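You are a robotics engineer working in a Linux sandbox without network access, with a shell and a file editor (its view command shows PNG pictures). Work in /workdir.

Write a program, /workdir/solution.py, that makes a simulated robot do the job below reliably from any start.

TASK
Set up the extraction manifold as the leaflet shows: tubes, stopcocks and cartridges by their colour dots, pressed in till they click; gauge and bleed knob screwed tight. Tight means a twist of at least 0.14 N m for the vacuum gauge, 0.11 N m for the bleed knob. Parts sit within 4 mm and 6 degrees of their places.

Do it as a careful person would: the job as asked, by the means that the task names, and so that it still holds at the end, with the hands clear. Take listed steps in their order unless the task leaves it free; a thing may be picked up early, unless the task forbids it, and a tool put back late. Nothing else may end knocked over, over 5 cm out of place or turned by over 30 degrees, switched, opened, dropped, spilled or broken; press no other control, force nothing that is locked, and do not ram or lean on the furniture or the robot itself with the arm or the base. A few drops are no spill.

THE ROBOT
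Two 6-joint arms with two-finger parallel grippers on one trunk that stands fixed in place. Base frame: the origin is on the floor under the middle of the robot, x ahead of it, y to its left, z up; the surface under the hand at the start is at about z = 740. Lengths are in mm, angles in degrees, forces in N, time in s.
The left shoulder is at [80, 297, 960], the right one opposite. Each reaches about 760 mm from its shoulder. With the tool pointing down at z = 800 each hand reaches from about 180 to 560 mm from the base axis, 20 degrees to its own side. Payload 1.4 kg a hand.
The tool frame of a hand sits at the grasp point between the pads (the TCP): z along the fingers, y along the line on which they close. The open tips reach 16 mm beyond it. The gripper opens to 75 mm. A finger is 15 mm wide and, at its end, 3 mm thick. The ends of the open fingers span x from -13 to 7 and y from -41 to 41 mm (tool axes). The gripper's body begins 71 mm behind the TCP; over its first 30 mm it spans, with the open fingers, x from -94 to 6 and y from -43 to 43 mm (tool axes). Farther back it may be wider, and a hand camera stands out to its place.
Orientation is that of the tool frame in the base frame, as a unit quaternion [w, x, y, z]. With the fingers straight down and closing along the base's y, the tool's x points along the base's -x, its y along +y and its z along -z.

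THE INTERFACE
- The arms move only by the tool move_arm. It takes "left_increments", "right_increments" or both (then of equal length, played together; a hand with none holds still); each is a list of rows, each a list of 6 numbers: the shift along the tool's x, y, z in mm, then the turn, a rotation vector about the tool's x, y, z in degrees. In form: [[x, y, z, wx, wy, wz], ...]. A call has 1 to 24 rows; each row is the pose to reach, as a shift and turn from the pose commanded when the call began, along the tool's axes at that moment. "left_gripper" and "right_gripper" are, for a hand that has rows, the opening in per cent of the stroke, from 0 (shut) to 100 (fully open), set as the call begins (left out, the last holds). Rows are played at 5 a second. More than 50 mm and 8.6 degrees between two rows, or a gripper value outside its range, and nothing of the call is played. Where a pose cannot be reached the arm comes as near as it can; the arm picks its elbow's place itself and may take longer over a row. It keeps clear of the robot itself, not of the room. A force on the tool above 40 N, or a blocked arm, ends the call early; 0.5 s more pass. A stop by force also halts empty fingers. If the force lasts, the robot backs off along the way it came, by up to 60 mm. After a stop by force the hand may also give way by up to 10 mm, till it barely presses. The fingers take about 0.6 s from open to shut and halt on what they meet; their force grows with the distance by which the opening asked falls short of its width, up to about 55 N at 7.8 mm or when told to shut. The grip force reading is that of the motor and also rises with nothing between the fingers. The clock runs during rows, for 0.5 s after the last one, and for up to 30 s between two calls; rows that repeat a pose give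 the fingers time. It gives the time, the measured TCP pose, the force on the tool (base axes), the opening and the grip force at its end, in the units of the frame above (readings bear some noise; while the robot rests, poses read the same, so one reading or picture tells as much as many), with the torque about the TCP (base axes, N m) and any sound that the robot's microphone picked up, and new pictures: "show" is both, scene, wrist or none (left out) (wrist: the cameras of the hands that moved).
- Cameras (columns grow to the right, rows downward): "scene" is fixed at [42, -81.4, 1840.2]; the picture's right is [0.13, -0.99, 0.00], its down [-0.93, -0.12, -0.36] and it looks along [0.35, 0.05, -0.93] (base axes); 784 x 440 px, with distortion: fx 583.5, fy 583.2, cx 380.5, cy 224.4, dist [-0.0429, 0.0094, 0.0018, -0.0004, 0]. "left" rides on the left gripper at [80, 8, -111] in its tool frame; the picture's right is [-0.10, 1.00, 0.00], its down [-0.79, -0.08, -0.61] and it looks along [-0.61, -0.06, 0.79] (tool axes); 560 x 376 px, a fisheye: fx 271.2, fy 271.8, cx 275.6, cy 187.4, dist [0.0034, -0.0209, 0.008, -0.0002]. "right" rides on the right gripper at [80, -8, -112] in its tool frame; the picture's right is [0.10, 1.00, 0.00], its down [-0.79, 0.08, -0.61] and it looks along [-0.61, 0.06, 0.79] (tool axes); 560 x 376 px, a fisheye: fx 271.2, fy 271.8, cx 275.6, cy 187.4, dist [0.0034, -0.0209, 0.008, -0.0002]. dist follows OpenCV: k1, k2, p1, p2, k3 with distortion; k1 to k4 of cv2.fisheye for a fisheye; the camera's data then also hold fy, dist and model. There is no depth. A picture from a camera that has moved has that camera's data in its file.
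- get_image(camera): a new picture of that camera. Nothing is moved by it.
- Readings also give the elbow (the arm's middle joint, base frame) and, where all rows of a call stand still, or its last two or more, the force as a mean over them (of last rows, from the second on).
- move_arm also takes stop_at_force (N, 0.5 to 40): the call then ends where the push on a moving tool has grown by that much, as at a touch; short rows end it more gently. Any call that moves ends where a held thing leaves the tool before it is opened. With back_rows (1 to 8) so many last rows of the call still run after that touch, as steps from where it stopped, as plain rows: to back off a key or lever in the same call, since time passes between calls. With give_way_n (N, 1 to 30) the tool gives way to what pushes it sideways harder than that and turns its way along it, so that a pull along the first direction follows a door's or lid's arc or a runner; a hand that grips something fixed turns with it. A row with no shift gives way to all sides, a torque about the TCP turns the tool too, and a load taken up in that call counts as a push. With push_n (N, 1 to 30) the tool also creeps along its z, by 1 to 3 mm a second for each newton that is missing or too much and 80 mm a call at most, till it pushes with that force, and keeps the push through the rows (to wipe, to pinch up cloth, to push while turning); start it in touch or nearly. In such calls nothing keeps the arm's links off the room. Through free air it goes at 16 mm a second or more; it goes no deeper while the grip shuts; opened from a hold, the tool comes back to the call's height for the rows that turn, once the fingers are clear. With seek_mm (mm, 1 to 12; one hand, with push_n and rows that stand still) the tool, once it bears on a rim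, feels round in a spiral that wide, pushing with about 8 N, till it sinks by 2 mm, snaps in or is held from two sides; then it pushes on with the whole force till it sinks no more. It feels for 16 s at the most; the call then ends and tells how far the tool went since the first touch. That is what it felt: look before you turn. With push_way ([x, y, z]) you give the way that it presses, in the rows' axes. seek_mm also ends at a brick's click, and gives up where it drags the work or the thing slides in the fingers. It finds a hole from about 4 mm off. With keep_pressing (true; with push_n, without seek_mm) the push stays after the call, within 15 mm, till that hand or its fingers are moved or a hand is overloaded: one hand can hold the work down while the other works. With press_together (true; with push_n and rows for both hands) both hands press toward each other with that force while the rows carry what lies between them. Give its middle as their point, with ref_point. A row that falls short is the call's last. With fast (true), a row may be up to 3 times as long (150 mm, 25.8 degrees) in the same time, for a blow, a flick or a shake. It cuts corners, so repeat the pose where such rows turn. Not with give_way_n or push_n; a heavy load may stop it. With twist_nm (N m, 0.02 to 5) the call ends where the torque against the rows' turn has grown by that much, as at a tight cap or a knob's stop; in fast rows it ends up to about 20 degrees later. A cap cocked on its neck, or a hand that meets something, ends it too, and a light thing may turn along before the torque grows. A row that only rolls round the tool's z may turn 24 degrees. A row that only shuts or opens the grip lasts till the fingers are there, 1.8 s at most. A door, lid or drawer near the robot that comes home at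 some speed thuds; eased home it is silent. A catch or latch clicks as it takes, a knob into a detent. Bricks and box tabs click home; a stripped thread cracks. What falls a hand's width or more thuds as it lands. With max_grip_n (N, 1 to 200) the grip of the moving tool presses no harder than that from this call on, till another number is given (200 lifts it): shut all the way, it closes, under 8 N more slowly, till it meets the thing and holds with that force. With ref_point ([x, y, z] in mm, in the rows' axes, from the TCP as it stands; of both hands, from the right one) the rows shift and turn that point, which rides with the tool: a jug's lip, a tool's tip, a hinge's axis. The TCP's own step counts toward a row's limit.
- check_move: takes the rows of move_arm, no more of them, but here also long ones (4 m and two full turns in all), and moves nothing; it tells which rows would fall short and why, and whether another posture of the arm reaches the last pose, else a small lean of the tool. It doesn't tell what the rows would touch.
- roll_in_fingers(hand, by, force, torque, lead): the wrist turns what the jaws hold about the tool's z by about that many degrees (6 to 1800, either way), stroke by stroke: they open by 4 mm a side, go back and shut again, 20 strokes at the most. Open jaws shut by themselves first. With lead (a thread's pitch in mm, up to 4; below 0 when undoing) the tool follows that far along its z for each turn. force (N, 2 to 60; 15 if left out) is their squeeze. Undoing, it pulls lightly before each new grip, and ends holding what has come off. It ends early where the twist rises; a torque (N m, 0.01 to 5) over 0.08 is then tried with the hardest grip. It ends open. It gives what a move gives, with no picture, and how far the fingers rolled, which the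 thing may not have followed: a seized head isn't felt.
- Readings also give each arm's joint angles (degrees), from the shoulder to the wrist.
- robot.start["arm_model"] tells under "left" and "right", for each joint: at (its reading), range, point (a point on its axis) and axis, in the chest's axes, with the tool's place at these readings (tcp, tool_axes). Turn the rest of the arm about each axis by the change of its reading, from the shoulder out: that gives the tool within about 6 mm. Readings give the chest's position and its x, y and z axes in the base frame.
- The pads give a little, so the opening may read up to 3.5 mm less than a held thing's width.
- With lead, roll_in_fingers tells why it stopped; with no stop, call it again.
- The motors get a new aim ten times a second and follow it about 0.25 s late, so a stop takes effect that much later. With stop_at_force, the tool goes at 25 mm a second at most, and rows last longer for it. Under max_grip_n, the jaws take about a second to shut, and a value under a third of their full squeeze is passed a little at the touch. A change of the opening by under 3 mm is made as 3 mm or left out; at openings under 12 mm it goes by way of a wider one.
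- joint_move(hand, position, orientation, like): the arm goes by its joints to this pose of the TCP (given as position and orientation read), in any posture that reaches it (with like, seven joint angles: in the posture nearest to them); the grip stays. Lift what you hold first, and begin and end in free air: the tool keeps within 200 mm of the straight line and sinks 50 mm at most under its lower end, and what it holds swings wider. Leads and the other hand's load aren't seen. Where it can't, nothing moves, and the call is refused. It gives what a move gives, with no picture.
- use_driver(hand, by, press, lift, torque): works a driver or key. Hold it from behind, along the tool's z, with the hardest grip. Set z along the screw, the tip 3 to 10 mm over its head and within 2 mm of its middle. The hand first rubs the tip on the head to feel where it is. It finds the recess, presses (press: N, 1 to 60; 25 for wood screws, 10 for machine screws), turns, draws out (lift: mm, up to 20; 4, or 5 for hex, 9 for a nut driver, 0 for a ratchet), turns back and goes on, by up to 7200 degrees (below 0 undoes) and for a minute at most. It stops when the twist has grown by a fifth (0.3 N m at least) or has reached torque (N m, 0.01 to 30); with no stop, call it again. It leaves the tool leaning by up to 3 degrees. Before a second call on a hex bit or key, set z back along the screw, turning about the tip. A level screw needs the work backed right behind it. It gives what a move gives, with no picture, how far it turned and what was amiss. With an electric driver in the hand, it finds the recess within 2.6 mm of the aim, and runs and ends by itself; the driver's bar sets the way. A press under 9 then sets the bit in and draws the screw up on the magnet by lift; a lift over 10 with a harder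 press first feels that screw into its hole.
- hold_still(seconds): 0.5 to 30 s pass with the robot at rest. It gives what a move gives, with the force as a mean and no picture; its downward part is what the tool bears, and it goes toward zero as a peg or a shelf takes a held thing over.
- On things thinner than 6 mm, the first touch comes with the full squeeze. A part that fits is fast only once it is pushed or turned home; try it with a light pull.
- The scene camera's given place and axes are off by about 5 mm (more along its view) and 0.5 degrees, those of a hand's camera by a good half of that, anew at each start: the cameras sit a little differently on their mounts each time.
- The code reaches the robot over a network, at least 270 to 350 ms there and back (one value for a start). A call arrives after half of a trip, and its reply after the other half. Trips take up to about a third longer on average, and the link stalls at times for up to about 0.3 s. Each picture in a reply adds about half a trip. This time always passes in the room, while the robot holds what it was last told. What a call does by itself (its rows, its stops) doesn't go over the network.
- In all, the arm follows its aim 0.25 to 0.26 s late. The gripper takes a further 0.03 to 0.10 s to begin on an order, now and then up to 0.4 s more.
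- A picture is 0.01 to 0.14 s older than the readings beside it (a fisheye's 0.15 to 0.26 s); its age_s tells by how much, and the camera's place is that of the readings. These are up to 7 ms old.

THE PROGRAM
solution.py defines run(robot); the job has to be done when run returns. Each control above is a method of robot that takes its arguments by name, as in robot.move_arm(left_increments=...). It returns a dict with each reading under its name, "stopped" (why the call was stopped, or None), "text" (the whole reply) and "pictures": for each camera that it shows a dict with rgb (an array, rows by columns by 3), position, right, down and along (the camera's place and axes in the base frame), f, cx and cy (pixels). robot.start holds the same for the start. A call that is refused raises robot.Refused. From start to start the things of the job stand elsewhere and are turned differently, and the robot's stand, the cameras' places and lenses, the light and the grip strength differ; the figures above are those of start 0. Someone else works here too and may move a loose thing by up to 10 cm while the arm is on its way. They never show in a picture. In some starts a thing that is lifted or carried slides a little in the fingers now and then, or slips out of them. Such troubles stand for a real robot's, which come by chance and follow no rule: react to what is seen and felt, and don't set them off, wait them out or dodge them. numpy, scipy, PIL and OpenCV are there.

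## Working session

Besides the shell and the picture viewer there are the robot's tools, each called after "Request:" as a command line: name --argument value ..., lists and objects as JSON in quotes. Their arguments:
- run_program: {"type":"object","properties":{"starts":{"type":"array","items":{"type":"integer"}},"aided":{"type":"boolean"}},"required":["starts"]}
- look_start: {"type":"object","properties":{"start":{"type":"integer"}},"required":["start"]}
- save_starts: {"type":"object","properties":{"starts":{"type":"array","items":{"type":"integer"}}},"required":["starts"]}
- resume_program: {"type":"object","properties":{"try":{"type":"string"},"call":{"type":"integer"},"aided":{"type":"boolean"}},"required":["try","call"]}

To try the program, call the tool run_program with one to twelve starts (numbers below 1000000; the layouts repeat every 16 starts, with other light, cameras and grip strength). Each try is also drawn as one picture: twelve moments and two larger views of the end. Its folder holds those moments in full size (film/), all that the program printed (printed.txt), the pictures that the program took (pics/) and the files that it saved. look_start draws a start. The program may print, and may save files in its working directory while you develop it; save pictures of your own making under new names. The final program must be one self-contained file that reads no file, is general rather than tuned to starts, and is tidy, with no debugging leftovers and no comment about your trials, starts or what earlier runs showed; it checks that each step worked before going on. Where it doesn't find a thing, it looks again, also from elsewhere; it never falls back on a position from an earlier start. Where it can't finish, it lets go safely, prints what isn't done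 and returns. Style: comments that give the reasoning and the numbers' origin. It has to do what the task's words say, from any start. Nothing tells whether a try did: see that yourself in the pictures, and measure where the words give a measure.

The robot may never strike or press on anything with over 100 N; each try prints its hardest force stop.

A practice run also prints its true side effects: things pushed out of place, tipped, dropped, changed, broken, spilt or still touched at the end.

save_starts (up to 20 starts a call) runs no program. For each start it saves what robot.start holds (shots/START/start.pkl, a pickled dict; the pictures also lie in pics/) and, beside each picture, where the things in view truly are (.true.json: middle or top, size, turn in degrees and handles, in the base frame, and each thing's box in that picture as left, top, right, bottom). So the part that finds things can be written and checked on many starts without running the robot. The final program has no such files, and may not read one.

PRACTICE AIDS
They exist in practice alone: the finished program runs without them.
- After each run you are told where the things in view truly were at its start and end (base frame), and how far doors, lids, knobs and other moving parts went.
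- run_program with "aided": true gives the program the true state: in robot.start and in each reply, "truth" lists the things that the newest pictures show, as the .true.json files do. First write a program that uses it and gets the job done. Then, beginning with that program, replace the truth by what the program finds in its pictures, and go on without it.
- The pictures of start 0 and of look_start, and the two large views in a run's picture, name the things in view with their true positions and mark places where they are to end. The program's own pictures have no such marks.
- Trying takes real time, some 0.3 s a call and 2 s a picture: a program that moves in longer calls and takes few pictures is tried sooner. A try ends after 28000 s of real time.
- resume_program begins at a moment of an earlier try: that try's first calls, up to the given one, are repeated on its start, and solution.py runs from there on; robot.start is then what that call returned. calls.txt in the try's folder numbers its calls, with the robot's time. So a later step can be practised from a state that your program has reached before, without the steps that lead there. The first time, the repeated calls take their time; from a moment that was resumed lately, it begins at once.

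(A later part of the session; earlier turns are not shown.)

```bash
cd /workdir; ls; wc -l src/*.py; cat src/a_base.py src/b_shapes.py src/b_things.py
```

```text
dev
pics
runs
shots
solution.py
src
src_023
src_024
src_026
src_027
src_030
src_034
src_036
start0
v
   103 src/a_base.py
   149 src/b_shapes.py
   175 src/b_things.py
   320 src/c_vision.py
   144 src/d_arm.py
    77 src/e_world.py
   459 src/f_plan.py
   277 src/g_belief.py
   380 src/h_scout.py
   248 src/i_hands.py
   168 src/j_job.py
  2500 total
"""Sets up the extraction manifold with two arms.

Every thing has a model: edges that the cameras match, and solids that the hands keep clear of.
A hand's picture gives the true place of that hand among the things, so each grip and each
insertion is aimed from a picture taken just before it. Lengths are in mm, angles in degrees.
"""
import contextlib
import functools
import itertools
from types import SimpleNamespace

import cv2
import numpy as np
from scipy.ndimage import maximum_filter, minimum_filter
from scipy.optimize import linear_sum_assignment
from scipy.sparse.csgraph import dijkstra
from scipy.spatial.transform import Rotation

BENCH = 740.0
HANDS = ('left', 'right')
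EX, EY, EZ = np.eye(3)


class Trouble(Exception):
    """A step that did not work out."""


class Impasse(Trouble):
    """A step that will not work out by trying it again at once."""


# ---------------------------------------------------------------- poses

def turn(axis, angle):
    """Rotation matrix about the axis 0, 1 or 2. This and the next two also work on arrays."""
    c, s = np.cos(np.radians(angle)), np.sin(np.radians(angle))
    i, j = (axis + 1) % 3, (axis + 2) % 3
    matrix = np.zeros(np.shape(angle) + (3, 3))
    matrix[..., axis, axis] = 1
    matrix[..., i, i] = matrix[..., j, j] = c
    matrix[..., i, j], matrix[..., j, i] = -s, s
    return matrix


def pose(place=(0, 0, 0), axes=np.eye(3)):
    matrix = np.zeros((np.shape(place)[:-1] or axes.shape[:-2]) + (4, 4))
    matrix[..., :3, :3], matrix[..., :3, 3], matrix[..., 3, 3] = axes, place, 1
    return matrix


def spun(axis, angle, place=(0, 0, 0)):
    return pose(place, turn(axis, angle))


def inverse(T):
    return pose(-T[:3, :3].T @ T[:3, 3], T[:3, :3].T)


def apply(T, points):
    return np.asarray(points, float) @ T[:3, :3].T + T[:3, 3]


def from_row(row):
    """Pose of a shift and a rotation vector, as in a row of move_arm."""
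    return pose(row[:3], Rotation.from_rotvec(row[3:], degrees=True).as_matrix())


def to_row(T):
    return np.r_[T[:3, 3], Rotation.from_matrix(T[:3, :3]).as_rotvec(degrees=True)]


def nudged(T, row):
    """A pose shifted, and turned about its own origin, by a row in the base's axes."""
    return pose(T[:3, 3] + row[:3], from_row(row)[:3, :3] @ T[:3, :3])


def apart(A, B):
    """Distance and angle between two poses."""
    row = to_row(inverse(A) @ B)
    return np.linalg.norm(row[:3]), np.linalg.norm(row[3:])


def unit(v):
    return v / (np.linalg.norm(v, axis=-1, keepdims=True) + 1e-12)


def heading(v):
    return np.degrees(np.arctan2(v[1], v[0]))


def angle_between(a, b):
    return np.degrees(np.arccos(np.clip(unit(a) @ unit(b), -1, 1)))


def raised(T, height):
    return pose((0, 0, height)) @ T


def tool_pose(place, azimuth, lean):
    """Fingers down, closing level, their tips swung forward by lean toward the azimuth."""
    return pose(place, turn(2, azimuth) @ turn(1, 180 - lean))


# ---------------------------------------------------------------- edges and solids

# An edge sample: its point, its direction, the way to its inner side, the change of colour on
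# stepping inside, a face that must look at the camera, one that must not, how squarely the first
# must, and whether the change may as well be the other way (shiny metal, unknown background).
POINT, ALONG, INWARD, TINT, SHOWN, TURNED = (slice(k, k + 3) for k in range(0, 18, 3))
LEAST, EITHER = 18, 19
NONE = np.zeros(3)
LIGHT = np.ones(3) / 3
# Apart from LIGHT the tints sum to nothing, so they don't care how bright the background is.
TINTS = {'red': (0.8, -0.4, -0.4), 'yellow': (0.45, 0.3, -0.75), 'green': (-0.7, 1, -0.3),
         'blue': (-0.5, -0.3, 0.8), 'purple': (0.2, -1, 0.8), 'grey': (-0.5, -0.35, -0.15),
         'orange': (0.7, -0.1, -0.6), 'teal': (-1, 0.6, 0.4), 'brass': (0, 0.8, -0.8)}


def samples(points, along, inward, tint, shown=EZ, turned=NONE, least=0.15):
    columns = [np.broadcast_to(np.array(v, float), np.shape(points))
               for v in (points, along, inward, tint, shown, turned)]
    return np.column_stack(columns + [np.full(len(points), least), np.zeros(len(points))])


def line(start, end, inward, tint, step=10, **faces):
    start, end = np.array(start, float), np.array(end, float)
    count = max(2, round(np.linalg.norm(end - start) / step))
    points = start + (end - start) * ((np.arange(count) + 0.5) / count)[:, None]
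    return samples(points, unit(end - start), inward, tint, **faces)


def spokes(count, phase=0.0):
    angles = (np.arange(count) + phase) * 2 * np.pi / count
    return np.column_stack([np.cos(angles), np.sin(angles), 0 * angles])


def ring(centre, radius, tint, count=12, shown=EZ):
    """The outline of a flat dot or hole."""
    out = spokes(count)
    return samples(centre + radius * out, np.cross(EZ, out), -out, tint, shown)


def frame(x, y, z, tint, centre=(0, 0), skyline=True, step=10):
    """The outline of a level rectangle; as a skyline, only where no side face shows beside it."""
    half, centre = np.array([x, y, 0.0]), np.array([*centre, z], float)
    return np.vstack([line(centre + half * (out - side), centre + half * (out + side), -out, tint, step,
                           turned=out * skyline) for out, side in ((EX, EY), (-EX, EY), (EY, EX), (-EY, EX))])


def skirt(x, y, z, tint, centre=(0, 0), sides=(EX, -EX, EY, -EY)):
    """The lower edges of a box's side faces."""
    half, centre = np.array([x, y, 0.0]), np.array([*centre, z], float)
    return np.vstack([line(centre + half * (out - np.cross(EZ, out)), centre + half * (out + np.cross(EZ, out)),
                           EZ, tint, shown=out) for out in sides])


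def posts(x, y, low, high, tint, centre):
    """The upright edges of a box, where they are its outline."""
    half, centre = np.array([x, y, 0.0]), np.array([*centre, 0.0])
    return np.vstack([line(centre + half * (out + side) + low * EZ, centre + half * (out + side) + high * EZ,
                           -half * (out + side), tint, 2, shown=out, turned=side, least=0)
                      for way in (1, -1) for out, side in zip(spokes(4), spokes(4, way))])


def barrel(radius, low, high, tint, ends='bb', count=3):
    """A cylinder round z: its two flanks, and its ends as a band's border (b), free (f) or unseen."""
    out, edges = spokes(20), []
    for z, way in itertools.product(low + (high - low) * (np.arange(count) + 0.5) / count, (0.5, -0.5)):
        edges.append(samples(radius * out + z * EZ, EZ, -out, tint, spokes(20, way), spokes(20, -way), 0))
    out = spokes(14 if radius < 9 else 26)
    for z, way, end in ((low, -EZ, ends[0]), (high, EZ, ends[1])):
        rim = radius * out + z * EZ, np.cross(EZ, out)
        if end in 'bf':
            edges.append(samples(*rim, -way, tint, out, way * (end == 'f'), 0.2))
        if end == 'f':
            edges.append(samples(*rim, -out, tint, way, out, 0))
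    return np.vstack(edges)


def near_rim(radius, z, face):
    """Where a cylinder's end meets its flank. Two opposite poses share their outline, but not this."""
    out = spokes(26)
    return either(samples(radius * out + z * EZ, np.cross(EZ, out), -out, LIGHT, face, -out, 0.25))


def coat(radius, low, high, bore=0.0):
    """Samples spread over a cylinder's flank and ends; the lower end has a hole."""
    flank = [samples(radius * spokes(12) + z * EZ, EZ, EZ, NONE, spokes(12), least=0.5) for z in np.linspace(low, high, 4)[1:3]]
    ends = [ring((0, 0, z), r, NONE, 6, face) for z, face, inner in ((low, -EZ, bore), (high, EZ, 0))
            for r in np.linspace(inner, radius, 4)[1:3]]
    return np.vstack(flank + ends)


def either(edges):
    edges[:, EITHER] = 1
    return edges


def moved(T, edges):
    edges = edges.copy()
    for part in (POINT, ALONG, INWARD, SHOWN, TURNED):
        edges[:, part] = edges[:, part] @ T[:3, :3].T
    edges[:, POINT] += T[:3, 3]
    return edges


def block(x, y, z, rounded=0.0):
    """A solid from its three ranges: its pose, half sizes and the radius of its upright edges."""
    ranges = np.array([x, y, z], float)
    return pose(ranges.mean(1)), np.ptp(ranges, axis=1) / 2, rounded


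def rod(radius, low, high, x=0.0, y=0.0):
    return block((x - radius, x + radius), (y - radius, y + radius), (low, high), radius)


class Solids:
    """A set of placed solids that tells how far points are from it."""

    def __init__(self, solids):
        self.poses = np.array([s[0] for s in solids]).reshape(-1, 4, 4)
        self.halves = np.array([s[1] for s in solids]).reshape(-1, 3)
        self.rounds = np.array([s[2] for s in solids])
        extent = np.einsum('mij,mj->mi', np.abs(self.poses[:, :3, :3]), self.halves)
        self.low, self.high = self.poses[:, :3, 3] - extent, self.poses[:, :3, 3] + extent

    def distance(self, points, within):
        """Distance of each point, below 0 inside; exact only up to `within`."""
        result = np.full(len(points), float(within))
        near = ((self.low < points.max(0) + within) & (self.high > points.min(0) - within)).all(1)
        for m in np.flatnonzero(near):
            close = np.flatnonzero(((points > self.low[m] - within) & (points < self.high[m] + within)).all(1))
            if len(close):
                over = np.abs((points[close] - self.poses[m, :3, 3]) @ self.poses[m, :3, :3]) - self.halves[m]
                a, b = over[:, 0] + self.rounds[m], over[:, 1] + self.rounds[m]
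                a, b = outside(a, b) - self.rounds[m], over[:, 2]
                result[close] = np.minimum(result[close], outside(a, b))
        return result

    def top(self, points):
        """How high the solids, which have to stand upright, reach over or under each point."""
        heights = np.full(points.shape[:-1], BENCH)
        for T, half, high in zip(self.poses, self.halves, self.high):
            inside = (np.abs((points[..., :2] - T[:2, 3]) @ T[:2, :2]) < half[:2]).all(-1)
            heights[inside] = np.maximum(heights[inside], high[2])
        return heights


def outside(a, b):
    return np.hypot(np.maximum(a, 0), np.maximum(b, 0)) + np.minimum(np.maximum(a, b), 0)


# ---------------------------------------------------------------- the kit

# Frames: x runs from the red dot to the grey one, dots and levers face -y, z = 0 is the foot.
# The sizes were measured on the kit with the cameras.
COLOURS = ('red', 'yellow', 'green', 'blue', 'purple')
PORTS = dict(zip(COLOURS + ('grey',), 36 * (np.arange(6) - 2.5)))
TANK_FLOOR, TANK_RIM, BLOCK_TOP, RACK_TOP, LID_UNDER, LID_TOP, TRAY_TOP = 10, 122, 32, 60, 20, 42, 30
LID_HEIGHT = 104
VALVE_HOLES = {'gauge': (-32, -93.3), 'knob': (32, -93.3)}
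# Rows of the tray: their y, the height of a part's foot in them, and the radius of their holes.
TRAY_ROWS = {'tube': (48, 4, 8.8), 'cartridge': (0, 4, 8.8), 'stopcock': (-48, 22, 2.6)}
TRAY_X = 42 * (np.arange(6) - 2.5)
# The coloured band of a part: its radius, and the heights between which it lies.
BANDS = {'tube': (8.1, 78.2, 96), 'cartridge': (7.8, 44.4, 64), 'stopcock': (5.9, 26, 34.7)}
# Parts that are the same at any spin about their axis.
SPINNING = ('tube', 'cartridge', 'plug', 'gauge', 'knob')


def tank_shape():
    teal, centre = np.array(TINTS['teal']), (0, -79.7)
    edges = [frame(118.3, 45.2, TANK_RIM, teal, skyline=False), frame(111, 38, TANK_RIM, -teal, skyline=False),
             frame(56.3, 34.6, BLOCK_TOP, LIGHT, centre, step=7), skirt(56.3, 34.6, 1, LIGHT, centre, (EX, -EX, -EY)),
             ring((*VALVE_HOLES['gauge'], BLOCK_TOP), 6.5, -LIGHT), ring((*VALVE_HOLES['knob'], BLOCK_TOP), 4, -LIGHT)]
    glass = [block((-118.3, 118.3), y, (0, TANK_RIM)) for y in ((-45.2, -38), (38, 45.2))]
    glass += [block(x, (-45.2, 45.2), (0, TANK_RIM)) for x in ((-118.3, -111), (111, 118.3))]
    solids = [block((-56.3, 56.3), (-114.3, -45), (0, BLOCK_TOP)), block((56, 86), (-85, -74), (10, 22))]
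    return edges, solids, glass


def rack_shape():
    edges = [frame(109, 36.3, RACK_TOP, LIGHT), skirt(109, 36.3, 0, LIGHT, sides=(EX, -EX))]
    for colour, x in PORTS.items():
        edges += [ring((x, -24.2, RACK_TOP), 6.7, TINTS[colour], 10), ring((x, 0, RACK_TOP), 8.5, -LIGHT, 10)]
    return edges, [block((-109, 109), (-36, 36), (0, RACK_TOP)), block((-3, 3), (-15, 15), (RACK_TOP, 108))], []


def lid_shape():
    edges = [frame(122, 48, 30, LIGHT), skirt(122, 48, LID_UNDER, LIGHT), frame(109, 12.2, LID_TOP, (-0.6, -0.6, 1.3))]
    for colour, x in PORTS.items():
        edges += [ring((x, -29.2, 30), 7.6, TINTS[colour], 10), ring((x, 0, LID_TOP), 2.8, -LIGHT, 8)]
    solids = [block((-122, 122), (-48, 48), (LID_UNDER, 30)), block((-109, 109), (-12, 12), (30, LID_TOP))]
    return edges, solids, [block((-109, 109), (-36, 36), (0, LID_UNDER))]


def tray_shape():
    return [frame(128, 70, TRAY_TOP, LIGHT, skyline=False)], [block((-128, 128), (-70, 70), (0, TRAY_TOP))], []


def stand_shape():
    edges = [frame(65, 28, 15, LIGHT, skyline=False, step=7), ring((-32, 0, 15), 7, -LIGHT), ring((32, 0, 15), 4.4, -LIGHT)]
    return edges, [block((-65, 65), (-28, 28), (0, 15))], []


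def leaflet_shape():
    sheet = spun(0, 60, (0, 0, 3))
    edges = [line((-211, 0, 0), (211, 0, 0), EY, LIGHT)]
    edges += [line((x, 0, 0), (x, 150, 0), -np.sign(x) * EX, LIGHT) for x in (-211, 211)]
    board = block((-211, 211), (0, 350), (-30, 0))
    return [moved(sheet, np.vstack(edges))], [(sheet @ board[0], *board[1:]), block((-211, 211), (0, 160), (0, 6))], []


def tube_shape(colour=None):
    edges = [barrel(8.1, 40, 100, LIGHT, '-f'), barrel(8.1, 8, 40, LIGHT, '--')]
    if colour:
        edges.append(barrel(*BANDS['tube'], TINTS[colour]))
    return edges, [], [rod(8, 0, 100)]


def cartridge_shape(colour=None):
    edges = [barrel(10.5, 72.5, 74, LIGHT, '-f', 1), barrel(7.7, 11, 44, LIGHT, '--', 5), barrel(1.9, 0, 6, LIGHT, 'f-')]
    if colour:
        edges.append(barrel(*BANDS['cartridge'], TINTS[colour]))
    return edges, [rod(7.8, 9, 73), rod(10.5, 72.5, 74), rod(2, 0, 9)], []


def stopcock_shape(colour=None):
    edges = [ring((0, 0, 35), 2.7, -LIGHT, 8)]
    if colour:
        edges += [barrel(*BANDS['stopcock'], TINTS[colour], 'bf', 2), posts(1.5, 2, 10, 26, TINTS[colour], (0, -12))]
    return edges, [rod(6, 8, 35), rod(2, 0, 8), block((-3.5, 3.5), (-15, 0), (10, 25))], []


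def luer_outline():
    """The stem and body of a stopcock or the plug, which only stand out away from the pale tray and lid."""
    return either(np.vstack([barrel(2, 0, 7, LIGHT, 'f-'), barrel(5.8, 8, 26, LIGHT, 'f-', 4)]))


def plug_shape():
    return [ring((0, 0, 26), 5.7, LIGHT), barrel(5.7, 8, 25, -LIGHT, 'b-', 2)], [rod(5.7, 8, 26), rod(2, 0, 8)], []


def gauge_shape():
    edges = [ring((0, 0, 39.6), 20.6, LIGHT, 36), either(barrel(20.7, 18.1, 40, LIGHT, 'ff')), near_rim(20.3, 18.6, -EZ),
             barrel(5.5, 0, 10, TINTS['brass'], 'f-'), barrel(9.3, 9.2, 18, TINTS['brass'], 'f-')]
    return edges, [rod(21, 18, 40), rod(9, 10, 18), rod(5.5, 0, 10)], []


def knob_shape():
    edges = [barrel(12.9, 13.4, 28.4, TINTS['orange'], 'ff'), barrel(3.6, 0, 9.7, TINTS['brass'], 'f-', 2),
             barrel(7, 9.7, 13.4, TINTS['brass'], '--', 1), ring((0, 0, 9.7), 7, (-1, 0.7, 0.3), 14, -EZ),
             near_rim(12.7, 28.4, EZ), near_rim(12.7, 13.4, -EZ)]
    return edges, [rod(13, 14, 28), rod(3.6, 0, 14)], []


SHAPES = dict(tank=tank_shape, rack=rack_shape, lid=lid_shape, tray=tray_shape, stand=stand_shape,
              leaflet=leaflet_shape, tube=tube_shape, cartridge=cartridge_shape, stopcock=stopcock_shape,
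              plug=plug_shape, gauge=gauge_shape, knob=knob_shape)
# Stubby parts have much the same outline in several poses, so their colours have to tell how they lie:
# each surface with its colour (None for the part's own), the merit of showing it, and the cost of not.
COATS = {'gauge': [(coat(5.5, 0, 16), 'brass', 20, 8), (coat(21, 18, 40, 11), 'dull', 0, 100)],
         'knob': [(coat(3.6, 0, 12), 'brass', 15, 4), (coat(13, 14, 28, 7), 'orange', 0, 20)],
         'stopcock': [(coat(5.9, 26, 35), None, 0, 20), (line((0, -13, 11), (0, -13, 25), EY, NONE, 2, least=-1), None, 5, 8)]}


def on_side(radius, middle, slant=0.0):
    return spun(1, 90 - slant, (0, 0, radius)) @ pose((0, 0, -middle))


# The ways in which a thing can rest on the bench; those not named only stand.
RESTS = {'gauge': [pose(), on_side(21, 29), spun(1, 180, (0, 0, 40)), on_side(22.8, 29, 40)],
         'knob': [pose(), on_side(13, 21), spun(1, 180, (0, 0, 28)), on_side(14.7, 21, 33)],
         'cartridge': [on_side(9.1, 41, 2.5)], 'tube': [on_side(8, 50)],
         'stopcock': [on_side(6, 21) @ spun(2, roll) for roll in (6, 174)], 'plug': [on_side(5.7, 17)]}
# One that fell or was pushed may also have landed on its end, or lean on something.
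ON_END = {'cartridge': [pose(), spun(1, 180, (0, 0, 74))], 'tube': [pose()], 'stopcock': [pose()], 'plug': [pose()]}
PROPPED = {'gauge': [on_side(23, 29, slant) for slant in (-22, 22)], 'knob': [on_side(14, 21, -22)],
           'cartridge': [on_side(height, 41, slant) for height, slant in ((18, -20), (18, 20), (30, 43), (38, 65))],
           'tube': [on_side(height, 50, slant) for height, slant in ((22, -18), (22, 18), (38, 40), (47, 58), (50, 73))],
           'stopcock': [on_side(11, 21, slant) @ spun(2, roll) for slant in (-20, 20) for roll in (6, 174)],
           'plug': [on_side(9, 17, slant) for slant in (-20, 20)]}


class Thing:
    """A part of the kit and what is known of it."""

    def __init__(self, kind, colour=None):
        self.kind = kind
        self.pose = None
        self.seat, self.depth = None, 0.0
        self.holder, self.missed = None, 0
        self.astray = self.vouched = self.done = False
        self.paint(colour)

    def paint(self, colour):
        self.colour = colour
        self.name = f'{colour} {self.kind}' if colour else self.kind
        edges, self.opaque, self.clear = SHAPES[self.kind](*[colour] * (self.kind in TRAY_ROWS))
        self.edges = np.vstack(edges)

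    def solids(self, at=None, clear=True):
        at = self.pose if at is None else at
        return [(at @ T, half, rounded) for T, half, rounded in self.opaque + self.clear * clear]

    def is_round(self):
        """Whether it stands so that turning it on the bench changes nothing."""
        return self.kind in SPINNING and abs(self.pose[2, 2]) > 0.9

    def rests(self, at):
        """Whether this is a pose in which it lies on the bench."""
        ways = RESTS.get(self.kind, [pose()]) + ON_END.get(self.kind, [])
        return any(np.abs(at[2] - raised(rest, BENCH)[2]).max() < 1e-3 for rest in ways)

    def marks(self):
        """Points of the thing by whose colour it can be picked out of a picture."""
        if self.kind in ('rack', 'lid'):
            y, z = (-24.2, RACK_TOP) if self.kind == 'rack' else (-29.2, 30)
            return [((PORTS[colour], y, z), colour) for colour in COLOURS]
        if self.kind in BANDS:
            return [((0, 0, np.mean(BANDS[self.kind][1:])), self.colour)]
        return dict(tank=[((0, -41.6, TANK_RIM), 'teal'), ((0, 41.6, TANK_RIM), 'teal')],
                    tray=[((105, 20, TRAY_TOP), 'pale')], stand=[((0, 0, 15), 'pale')],
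                    leaflet=[((0, 5, 12), 'pale')], plug=[((0, 0, 17), 'pale')],
                    gauge=[((0, 0, 36), 'pale'), ((0, 0, 8), 'yellow')], knob=[((0, 0, 21), 'orange')])[self.kind]
```

```bash
cd /workdir; cat src/h_scout.py
```

```text
# ---------------------------------------------------------------- finding things

# The large things, and how well each tells the camera's pose.
LANDMARKS = {'tank': 1.0, 'tray': 1.0, 'rack': 1.0, 'lid': 1.2, 'stand': 0.3, 'leaflet': 0.2}
# The merit that a thing in good view reaches and that other things taken for it do not.
CONVINCING = dict(tank=110, tray=150, rack=105, lid=135, stand=68, leaflet=52,
                  gauge=34, knob=22, cartridge=18, tube=18, stopcock=20, plug=16)
# The survey: rings round the shoulder (radius, lean) and the first joint's angles on each. At 990
# the hand is over all but the leaflet, which stands beyond the outer ring.
TOUR = ((210, 0, (-45, 5, 55)), (310, 5, (45, 15, -15, -45)), (400, 22, (-25, 5, 35)))
PARKED = np.array([-50, *TUCKED])


class Sighting:
    """A place at which a view seems to show a thing."""

    def __init__(self, thing, view, fit, start):
        self.view, self.fit, self.start = view, fit, start
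        self.share, self.count = fit.last['share'], fit.last['count']
        # An edge that is found counts for it, one that is missing a little less against it.
        self.merit = self.count * (1.6 - 0.6 / self.share)
        self.pose = nudged(start, fit.change(1))
        self.middle = apply(self.pose, thing.edges[:, POINT].mean(0))
        eye = apply(inverse(self.pose), view.camera()[:3, 3])
        for surface, colour, merit, cost in COATS.get(thing.kind, ()):
            points = surface[facing(surface, eye), POINT]
            seen = apply(inverse(view.camera()) @ self.pose, points[~screened(points, eye, Solids(thing.solids(pose())))])
            pixels = fit.picture.project(seen[fit.picture.shows(seen)])
            if len(pixels) > 2:
                self.merit += (merit + cost) * fit.picture.is_colour(pixels, colour or thing.colour).mean() - cost
        # Small things roll off large ones, whose dots and parts are what is most often mistaken for them.
        if thing.kind in RESTS and Solids(thing.solids(start)).low[:, 2].min() > BENCH + 12:
            self.merit -= CONVINCING[thing.kind] / 3
        # Between two poses of one thing, missing edges weigh more; and one askew has more freedom to fit.
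        self.rank = self.merit * self.share ** 2 * (1 if thing.rests(start) else 0.75)
        # Many sightings are kept, and a prepared picture takes 10 MB.
        del fit.picture


class Scout:
    """Moves the arms through free air and keeps the world up to date from their pictures."""

    def __init__(self, robot):
        self.world = World()
        self.belief = Belief(self.world)
        self.arms = {hand: Arm(robot, hand, self.belief) for hand in HANDS}
        self.asides = itertools.cycle((0, -14, 8))

    def offer(self, fit, edges, at, spread, screens, least):
        origin = pose(at[:3, 3])
        return fit.add(moved(inverse(origin) @ at, edges), origin, spread, screens=screens, least=least)

    def match(self, view, focus=()):
        """Fit the known things to a view and learn from it. Gives the fit and the things seen."""
        world, belief, hand = self.world, self.belief, view.arm.hand
        belief.arrive(hand, view.joints)
        picture, tool, camera = view.picture(), view.tool(), inverse(view.camera())
        fit = Fit(picture, tool, view.arm.mount, 1.3 * belief.spread(hand, view.joints))
        screens = world.screens(more=view.load.solids(tool @ view.hold, False) if view.load else ())
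        shown = {}
        for thing in world.placed():
            points = apply(camera @ thing.pose, thing.edges[:, POINT])
            if thing.seat is None and (thing in focus or thing.kind not in RESTS):
                shown[thing] = (picture.shows(points) & (np.linalg.norm(points, axis=1) < 600)).mean()
        seen = {}
        # Large things in full view come first: they are hard to mistake, and narrow the search.
        for thing in sorted(shown, key=lambda t: -shown[t] * LANDMARKS.get(t.kind, 0)):
            if shown[thing] > 0.2:
                belief.loosen(thing, np.array([0.2, 0.2, 0, 0, 0, 0.1]) * (thing is not world.tank))
                spread = 1.3 * belief.spread(thing) + (0.4, 0.4, 0.2, 0.1, 0.1, 0.3)
                # The gauge's steel mirrors the bench, so half of its outline may not show. What sits in the tank cannot be far.
                least = 0.43 if thing is world.gauge else 0.5 if thing.done else 0.58
                number = self.offer(fit, world.edges(thing, focus), thing.pose, spread, screens, least)
                if number:
                    seen[thing], thing.missed = number, 0
                elif thing.kind in LANDMARKS and fit.last['share'] < 0.4 and fit.last['shown'] > 0.7 * CONVINCING[thing.kind]:
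                    thing.missed += 1
        if seen:
            belief.learn(hand, view.joints, fit, seen)
        if view.load:
            self.match_load(view, picture)
        return fit, seen

    def match_load(self, view, picture):
        """See how a thing lies in the hand: between flat pads it can slide, swing about the closing line and roll.

        A large slide is only believed if it explains the picture clearly better than a small one.
        """
        arm, thing, grasp, best, least = view.arm, view.load, view.arm.grasp, None, 0
        pads = spun(1, heading(grasp[[2, 0], 2]), (0, 0, 8))
        edges, roll = moved(inverse(pads) @ grasp, thing.edges), 4 if thing.kind == 'stopcock' else 0.7
        # Anything may lie behind a held thing, so its pale parts can as well be the darker side of an edge.
        edges[edges[:, TINT].min(1) > 0, EITHER] = 1
        screens = self.world.screens(more=thing.solids(view.tool() @ grasp, False))
        # A thing that was gripped askew may or may not have squared itself to the pads.
        askew = 1 + 35 * abs(grasp[1, 2])
        for spread, share in (((1.2, 0.5, 0.7, askew, 2.5, roll), 0.4), ((4, 0.5, 4, askew, 8, roll), 0.52)):
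            fit = Fit(picture, view.tool(), arm.mount, [0] * 6)
            if fit.add(edges, pads, spread, True, screens, share, view.gap) and fit.last['count'] > least:
                best, arm.hold = fit, fit.pose(1) @ inverse(pads) @ grasp
                arm.grasp = arm.hold if least else grasp
            least = 1.25 * fit.last['count'] + 4
        return best

    def sight(self, view, thing, start):
        """Match a thing near a pose in one view. Gives a sighting, or None."""
        world, fit = self.world, Fit(view.picture(), view.tool(), view.arm.mount, [0.1] * 3 + [0.01] * 3)
        # What the camera's pose may be off by shows as a thing that floats or leans.
        doubt = self.belief.spread(view.arm.hand, view.joints) + 3 * (not thing.rests(start))
        spread = [4, 4, 2 + doubt[:3].max(), *[0.5 + doubt[3:].max()] * 2, 8 if thing.kind in RESTS else 2.5]
        screens = world.screens([thing] + world.riders(thing), thing.solids(start, False))
        return self.offer(fit, world.edges(thing), start, spread, screens, 0.38) and Sighting(thing, view, fit, start)

    def judge(self, views, thing, starts):
        """For each of these poses: how well all the views bear it out, and their sightings, the best first."""
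        table = [[self.sight(view, thing, start) for start in starts] for view in views]
        rows = [list(filter(None, row)) for row in zip(*table)]
        return [(sum(s.rank for s in row), sorted(row, key=lambda s: -s.rank)) for row in rows]

    def scan(self, view, thing, area=AREA):
        """Search a view for a thing. Gives sightings, the best first."""
        world, picture, camera = self.world, view.picture(), view.camera()
        others = [s for t in world.placed([thing] + world.riders(thing)) for s in t.solids(clear=t is not world.tank)]
        taken, edges, ground, starts = Solids(others), world.edges(thing), world.ground(area, thing), []
        dotted = thing in (world.rack, world.lid)
        rare = ON_END.get(thing.kind, []) + PROPPED.get(thing.kind, [])
        for rest in RESTS.get(thing.kind, [pose()]) + rare * thing.astray:
            if thing.kind in RESTS:
                headings = [0] if thing.kind in SPINNING and abs(rest[2, 2]) > 0.99 else range(0, 360, 9)
            else:
                headings = range(-135, -45, 2) if thing is world.leaflet else range(0, 360, 4)
            # The gauge shows either its dial or its stem, so each gets candidates of its own.
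            for marks in zip(thing.marks()) if thing is world.gauge else [thing.marks()[::1 + dotted]]:
                starts += candidates(picture, camera, edges, marks, rest, ground, taken, headings)
        if dotted and thing.astray:
            starts += candidates_askew(picture, camera, edges, thing.marks())
        sightings = list(filter(None, (self.sight(view, thing, start) for start in starts)))
        # Two things cannot be in one place.
        if thing.kind in VALVE_HOLES and sightings:
            points = skin(others)[:, :3]
            sightings = [s for s in sightings if Solids(thing.solids(s.pose)).distance(points, 0).min() > -6]
        return sorted(sightings, key=lambda sighting: -sighting.rank)

    def accept(self, thing, sighting):
        view, flat = sighting.view, thing.rests(sighting.start)
        self.world.put(thing, sighting.start)
        thing.seat, thing.astray = None, False
        self.belief.loosen(thing, (40, 40, 0.3, 0.1, 0.1, 10) if flat else (40, 40, 10, 5, 5, 10), kept=0)
        self.belief.arrive(view.arm.hand, view.joints)
        self.belief.learn(view.arm.hand, view.joints, sighting.fit, {thing: 1})
        thing.depth = 0.0 if flat else self.world.sunk(thing)

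    def settle(self, thing, site, spin):
        """Note that a thing now stands at a site. The rack and the lid have play in the tank, so they stay their own."""
        self.world.put(thing, raised(site.place(), -site.slide) @ spin)
        thing.seat, thing.depth, thing.astray = None if thing.kind in LANDMARKS else site.seat, site.depth + site.slide, False
        self.belief.loosen(thing, (1.2, 1.2, 1, 0.1, 0.1, 0.4) if site.seat else (3, 3, 0.3, 0.1, 0.1, 3), kept=0)

    def travel(self, arm, end, opening=None):
        """Move an arm to a posture or a pose, after the other one has got out of the way."""
        for other in self.arms.values():
            if other is not arm and np.abs(other.joints - PARKED).max() > 10 and end is not PARKED:
                self.travel(other, PARKED)
        end = posture(arm.hand, end) if end.ndim == 2 else end
        opening = None if arm.load else opening
        load = (skin(arm.load.solids(arm.hold)), harm_of_a_fall(self.world, arm.load, arm.hold)) if arm.load else ()
        way = find_way(arm.hand, posture(arm.hand, arm.place()), end, arm.gap, self.world.obstacles(), opening, *load)
        arm.refuge = 0.0
        for k, joints in enumerate(way[1:], 2):
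            arm.swing(joints, opening=opening if k == len(way) else None)
        arm.refuge = arm.place()[2, 3]

    def tour(self, move):
        """Pictures of the whole bench from both hands; each tour takes them from other places than the last."""
        views, aside = [], next(self.asides)
        for arm in (self.arms['right'], self.arms['left']):
            for radius, lean, swings in TOUR:
                for swing in swings:
                    joints = posture(arm.hand, tool_pose(shoulder(arm.hand) + (radius, 0, 30), 0, lean))
                    move(arm, np.r_[swing + aside, joints[1:]], opening=STROKE)
                    views.append(arm.view())
            move(arm, PARKED)
        return views

    def look_at(self, point, skip=0):
        """Point a hand at a spot from close by; `skip` passes over the views that were best."""
        options, solids, screens = [], self.world.obstacles(more=self.world.fallen()), self.world.screens()
        glass = Solids(self.world.tank.solids() if self.world.tank.pose is not None else [])
        for hand, aside, lean, distance in itertools.product(HANDS, range(-90, 91, 30), (0, 20, 40), (100, 150, 220)):
            T = tool_pose(point, heading(point - shoulder(hand)) + aside, lean) @ pose((0, 0, -distance))
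            joints, eye = posture(hand, T), apply(T, self.arms[hand].mount[:3, 3])
            if leeway(joints).min() > 5 and clearance(hand, joints, STROKE, solids) > 20:
                hidden = [screened(point[None], eye, some, 0, 25)[0] for some in (screens, glass)]
                options.append((strain(joints) + distance / 25 + abs(lean - 25) / 15 + 20 * hidden[0] + 3 * hidden[1], hand, T, eye))
        chosen = []
        for _, hand, T, eye in sorted(options, key=lambda option: option[0]):
            if all(angle_between(eye - point, other - point) > 18 for _, _, other in chosen):
                chosen.append((hand, T, eye))
        if len(chosen) <= skip:
            raise Trouble('no hand can look there')
        hand, T, _ = chosen[skip]
        self.travel(self.arms[hand], T, STROKE)
        return self.arms[hand].view()

    def inspect(self, thing, point, radius):
        """Look for a thing round a spot from close by, and take it into the world if it is there.

        From one side a small thing can look the same in two poses, so unless one pose stands out,
        there are more views and each pose is judged by all of them.
        """
        area = [(max(middle - radius, low), min(middle + radius, high)) for middle, (low, high) in zip(point, AREA)]
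        point = np.array([*point[:2], BENCH + (20 if thing.kind in RESTS else 80)])
        views, starts, need = [], [], CONVINCING[thing.kind]
        for skip in range(4 if thing.astray else 3):
            try:
                views.append(self.look_at(point, skip))
            except Trouble:
                continue
            self.match(views[-1])
            starts += [sighting.start for sighting in self.scan(views[-1], thing, area)[:6]]
            verdicts = self.judge(views, thing, starts)
            rank, row = max(verdicts, key=lambda verdict: verdict[0], default=(0, []))
            merit = sum(sorted(s.merit for s in row)[-2:])
            if merit > need / 2:
                best, point = row[0], row[0].middle
                plain = best.share > 0.78 and all(other < 0.6 * rank or max(apart(rival[0].pose, best.pose)) < 20
                                                  for other, rival in verdicts if rival)
                if merit > (1 if plain else 1.4) * need and (plain or len(views) > 1):
                    self.accept(thing, best)
                    for view in views:
                        self.match(view, [thing])
                    return True
            elif skip and not thing.astray:
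                break
        return False

    def search(self, thing, views):
        """Look for a thing in the views of a tour: whatever looks like it gets a closer look."""
        doubtful, tried = [], []

        def holds(sighting):
            if any(np.linalg.norm(sighting.middle - other) < 25 for other in tried):
                return False
            tried.append(sighting.middle)
            return self.inspect(thing, sighting.middle, 50 if thing.kind in RESTS else 170)

        def support(sighting):
            return sum(s.merit ** 2 for s in doubtful if np.linalg.norm(s.middle - sighting.middle) < 12)

        for view in views:
            for sighting in self.scan(view, thing)[:2]:
                if sighting.merit >= 0.8 * CONVINCING[thing.kind] and sighting.share > 0.75 and holds(sighting):
                    return True
                doubtful.append(sighting)
        return any(len(tried) < 8 and holds(sighting) for sighting in sorted(doubtful, key=support, reverse=True))

    def find(self, thing, views=()):
        """Find a thing in the views that there are, or else in those of a new tour."""
        if not self.search(thing, views):
            views = self.tour(self.travel)
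            for view in views:
                self.match(view)
            if not self.search(thing, views):
                raise Impasse(f'the {thing.name} is not to be seen')

    def confirm(self, arm, thing):
        """Check from the hand's picture that a thing, or the one that it stands in, has not been moved."""
        loose = thing if thing.seat is None else thing.seat
        seen = self.match(arm.view(), [thing])[1]
        if not (loose in seen or loose.depth or loose.vouched):
            before, loose.astray = loose.pose, True
            self.relocate(loose)
            # Found at the same place, it is only hard to see from here.
            loose.vouched = apart(before, loose.pose)[0] < 6
            raise Trouble(f'the {loose.name} was not seen where it had been')

    def stands_in(self, site):
        """Whether a picture shows the site's thing standing there; if so it is noted, turned as it is seen."""
        thing = site.thing
        top = site.own.high.max(0) * EZ + site.at[:3, 3] * (1, 1, 0)
        view = self.look_at(top)
        screens = self.world.screens(more=thing.solids(site.place(), False))
        edges = thing.edges[np.hypot(*thing.edges[:, :2].T) < 8] if thing.kind == 'stopcock' else thing.edges
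        if not self.offer(self.match(view)[0], edges, site.place(), (1, 1, 2, 2, 2, 2), screens, 0.6):
            return False
        angle = self.lever_angle(site, [view, self.look_at(top, 1)]) if thing.kind == 'stopcock' else 0
        self.settle(thing, site, spun(2, angle))
        return True

    def lever_angle(self, site, views):
        """How far a stopcock is turned in its site, as these views bear it out best."""
        starts = site.place() @ spun(2, np.arange(0, 360, 10))
        ranks = np.array([rank for rank, _ in self.judge(views, site.thing, starts)])
        return heading((np.exp(ranks / 2) - 1) @ spokes(len(starts)))

    def relocate(self, thing, sites=()):
        """Find a thing again: in a hole that it may have dropped into, near its last place, or anywhere."""
        middle = apply(thing.pose, thing.edges[:, POINT].mean(0))
        for arm in self.arms.values():
            arm.withdraw()
        holes = [site for site in [*sites, *free_holes(self.world, thing)]
                 if site.seat and not site.slide and np.hypot(*(thing.pose - site.at)[:2, 3]) < 17]
        if holes and self.stands_in(holes[0]):
            return
        if not self.inspect(thing, middle, 140 if thing.kind in RESTS else 250):
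            self.find(thing)

    def catch_up(self):
        """Find large things again that two pictures in a row should have shown: someone may have moved them."""
        for thing in self.world.placed():
            if thing.missed > 1 and not thing.depth and thing is not self.world.leaflet:
                self.inspect(thing, thing.pose[:3, 3], 250)
                # If it is only hard to see, this is not to happen after every other picture.
                thing.missed = -6

    def read_tray(self, views):
        """Tell by their bands' colours which parts stand in which holes of the tray."""
        world = self.world
        holes = [(kind, world.tray.pose @ pose((x, y, z))) for kind, (y, z, _) in TRAY_ROWS.items() for x in TRAY_X]
        screens = world.screens(more=[s for kind, T in holes for s in Thing(kind).solids(T)])
        votes, counts = np.zeros((len(holes), len(COLOURS))), np.full(len(holes), 1e-6)
        for view in views:
            picture, camera = view.picture(), view.camera()
            for k, (kind, T) in enumerate(holes):
                radius, low, high = BANDS[kind]
                toward = heading(camera[:3, 3] - T[:3, 3])
                band = np.array([T[:3, 3] + turn(2, toward + side) @ (radius, 0, z)
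                                 for side in (-35, 0, 35) for z in np.linspace(low + 2, high - 2, 4)])
                seen = apply(inverse(camera), band[~screened(band, camera[:3, 3], screens)])
                seen = seen[picture.shows(seen) & (np.linalg.norm(seen, axis=1) < 450)]
                votes[k] += [picture.is_colour(picture.project(seen), colour).sum() for colour in COLOURS]
                counts[k] += len(seen)
        shares = votes / counts[:, None]
        for row, kind in enumerate(TRAY_ROWS):
            table = shares[6 * row:6 * row + 6].T
            for part, colour, hole in zip(world.parts[kind], *linear_sum_assignment(-table)):
                part.paint(COLOURS[colour])
                if table[colour, hole] > 0.3:
                    part.pose, part.seat = holes[6 * row + hole][1], world.tray
        world.plug.pose, world.plug.seat = holes[12 + shares[12:].max(1).argmin()][1], world.tray
        for part in world.riders(world.tray):
            part.depth = TRAY_TOP - (part.pose - world.tray.pose)[2, 3]
        world.stocked = True

    def find_leaflet(self, views):
        """In one view any long pale edge can pass for the leaflet's, so all views vote."""
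        leaflet = self.world.leaflet
        sightings = sorted((s for view in views for s in self.scan(view, leaflet)[:2]), key=lambda s: -s.merit)
        if sightings:
            verdicts = self.judge(views, leaflet, [s.start for s in sightings[:12]])
            self.accept(leaflet, max(verdicts, key=lambda verdict: verdict[0])[1][0])

    def survey(self):
        world = self.world
        self.arms['left'].swing(PARKED)
        views = self.tour(lambda arm, joints, **options: arm.swing(joints, **options))
        for arm in self.arms.values():
            arm.calibrate([view for view in views if view.arm is arm])
        large = [world.tank, world.tray, world.rack, world.lid, world.stand]
        for view in views:
            self.match(view)
            for thing in large:
                for sighting in self.scan(view, thing)[:1] if thing.pose is None else ():
                    if sighting.merit >= CONVINCING[thing.kind] and sighting.share > 0.8:
                        self.accept(thing, sighting)
        self.find_leaflet(views)
        for view in views:
            self.match(view)
        for thing in large:
            if thing.pose is None:
                self.find(thing, views)
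        close = self.look_at(apply(world.tray.pose, (0, -10, 100)))
        self.match(close)
        self.read_tray(views + [close])
        for thing in world.things:
            if thing.pose is None:
                self.find(thing, views)
        world.mark_borders()
```

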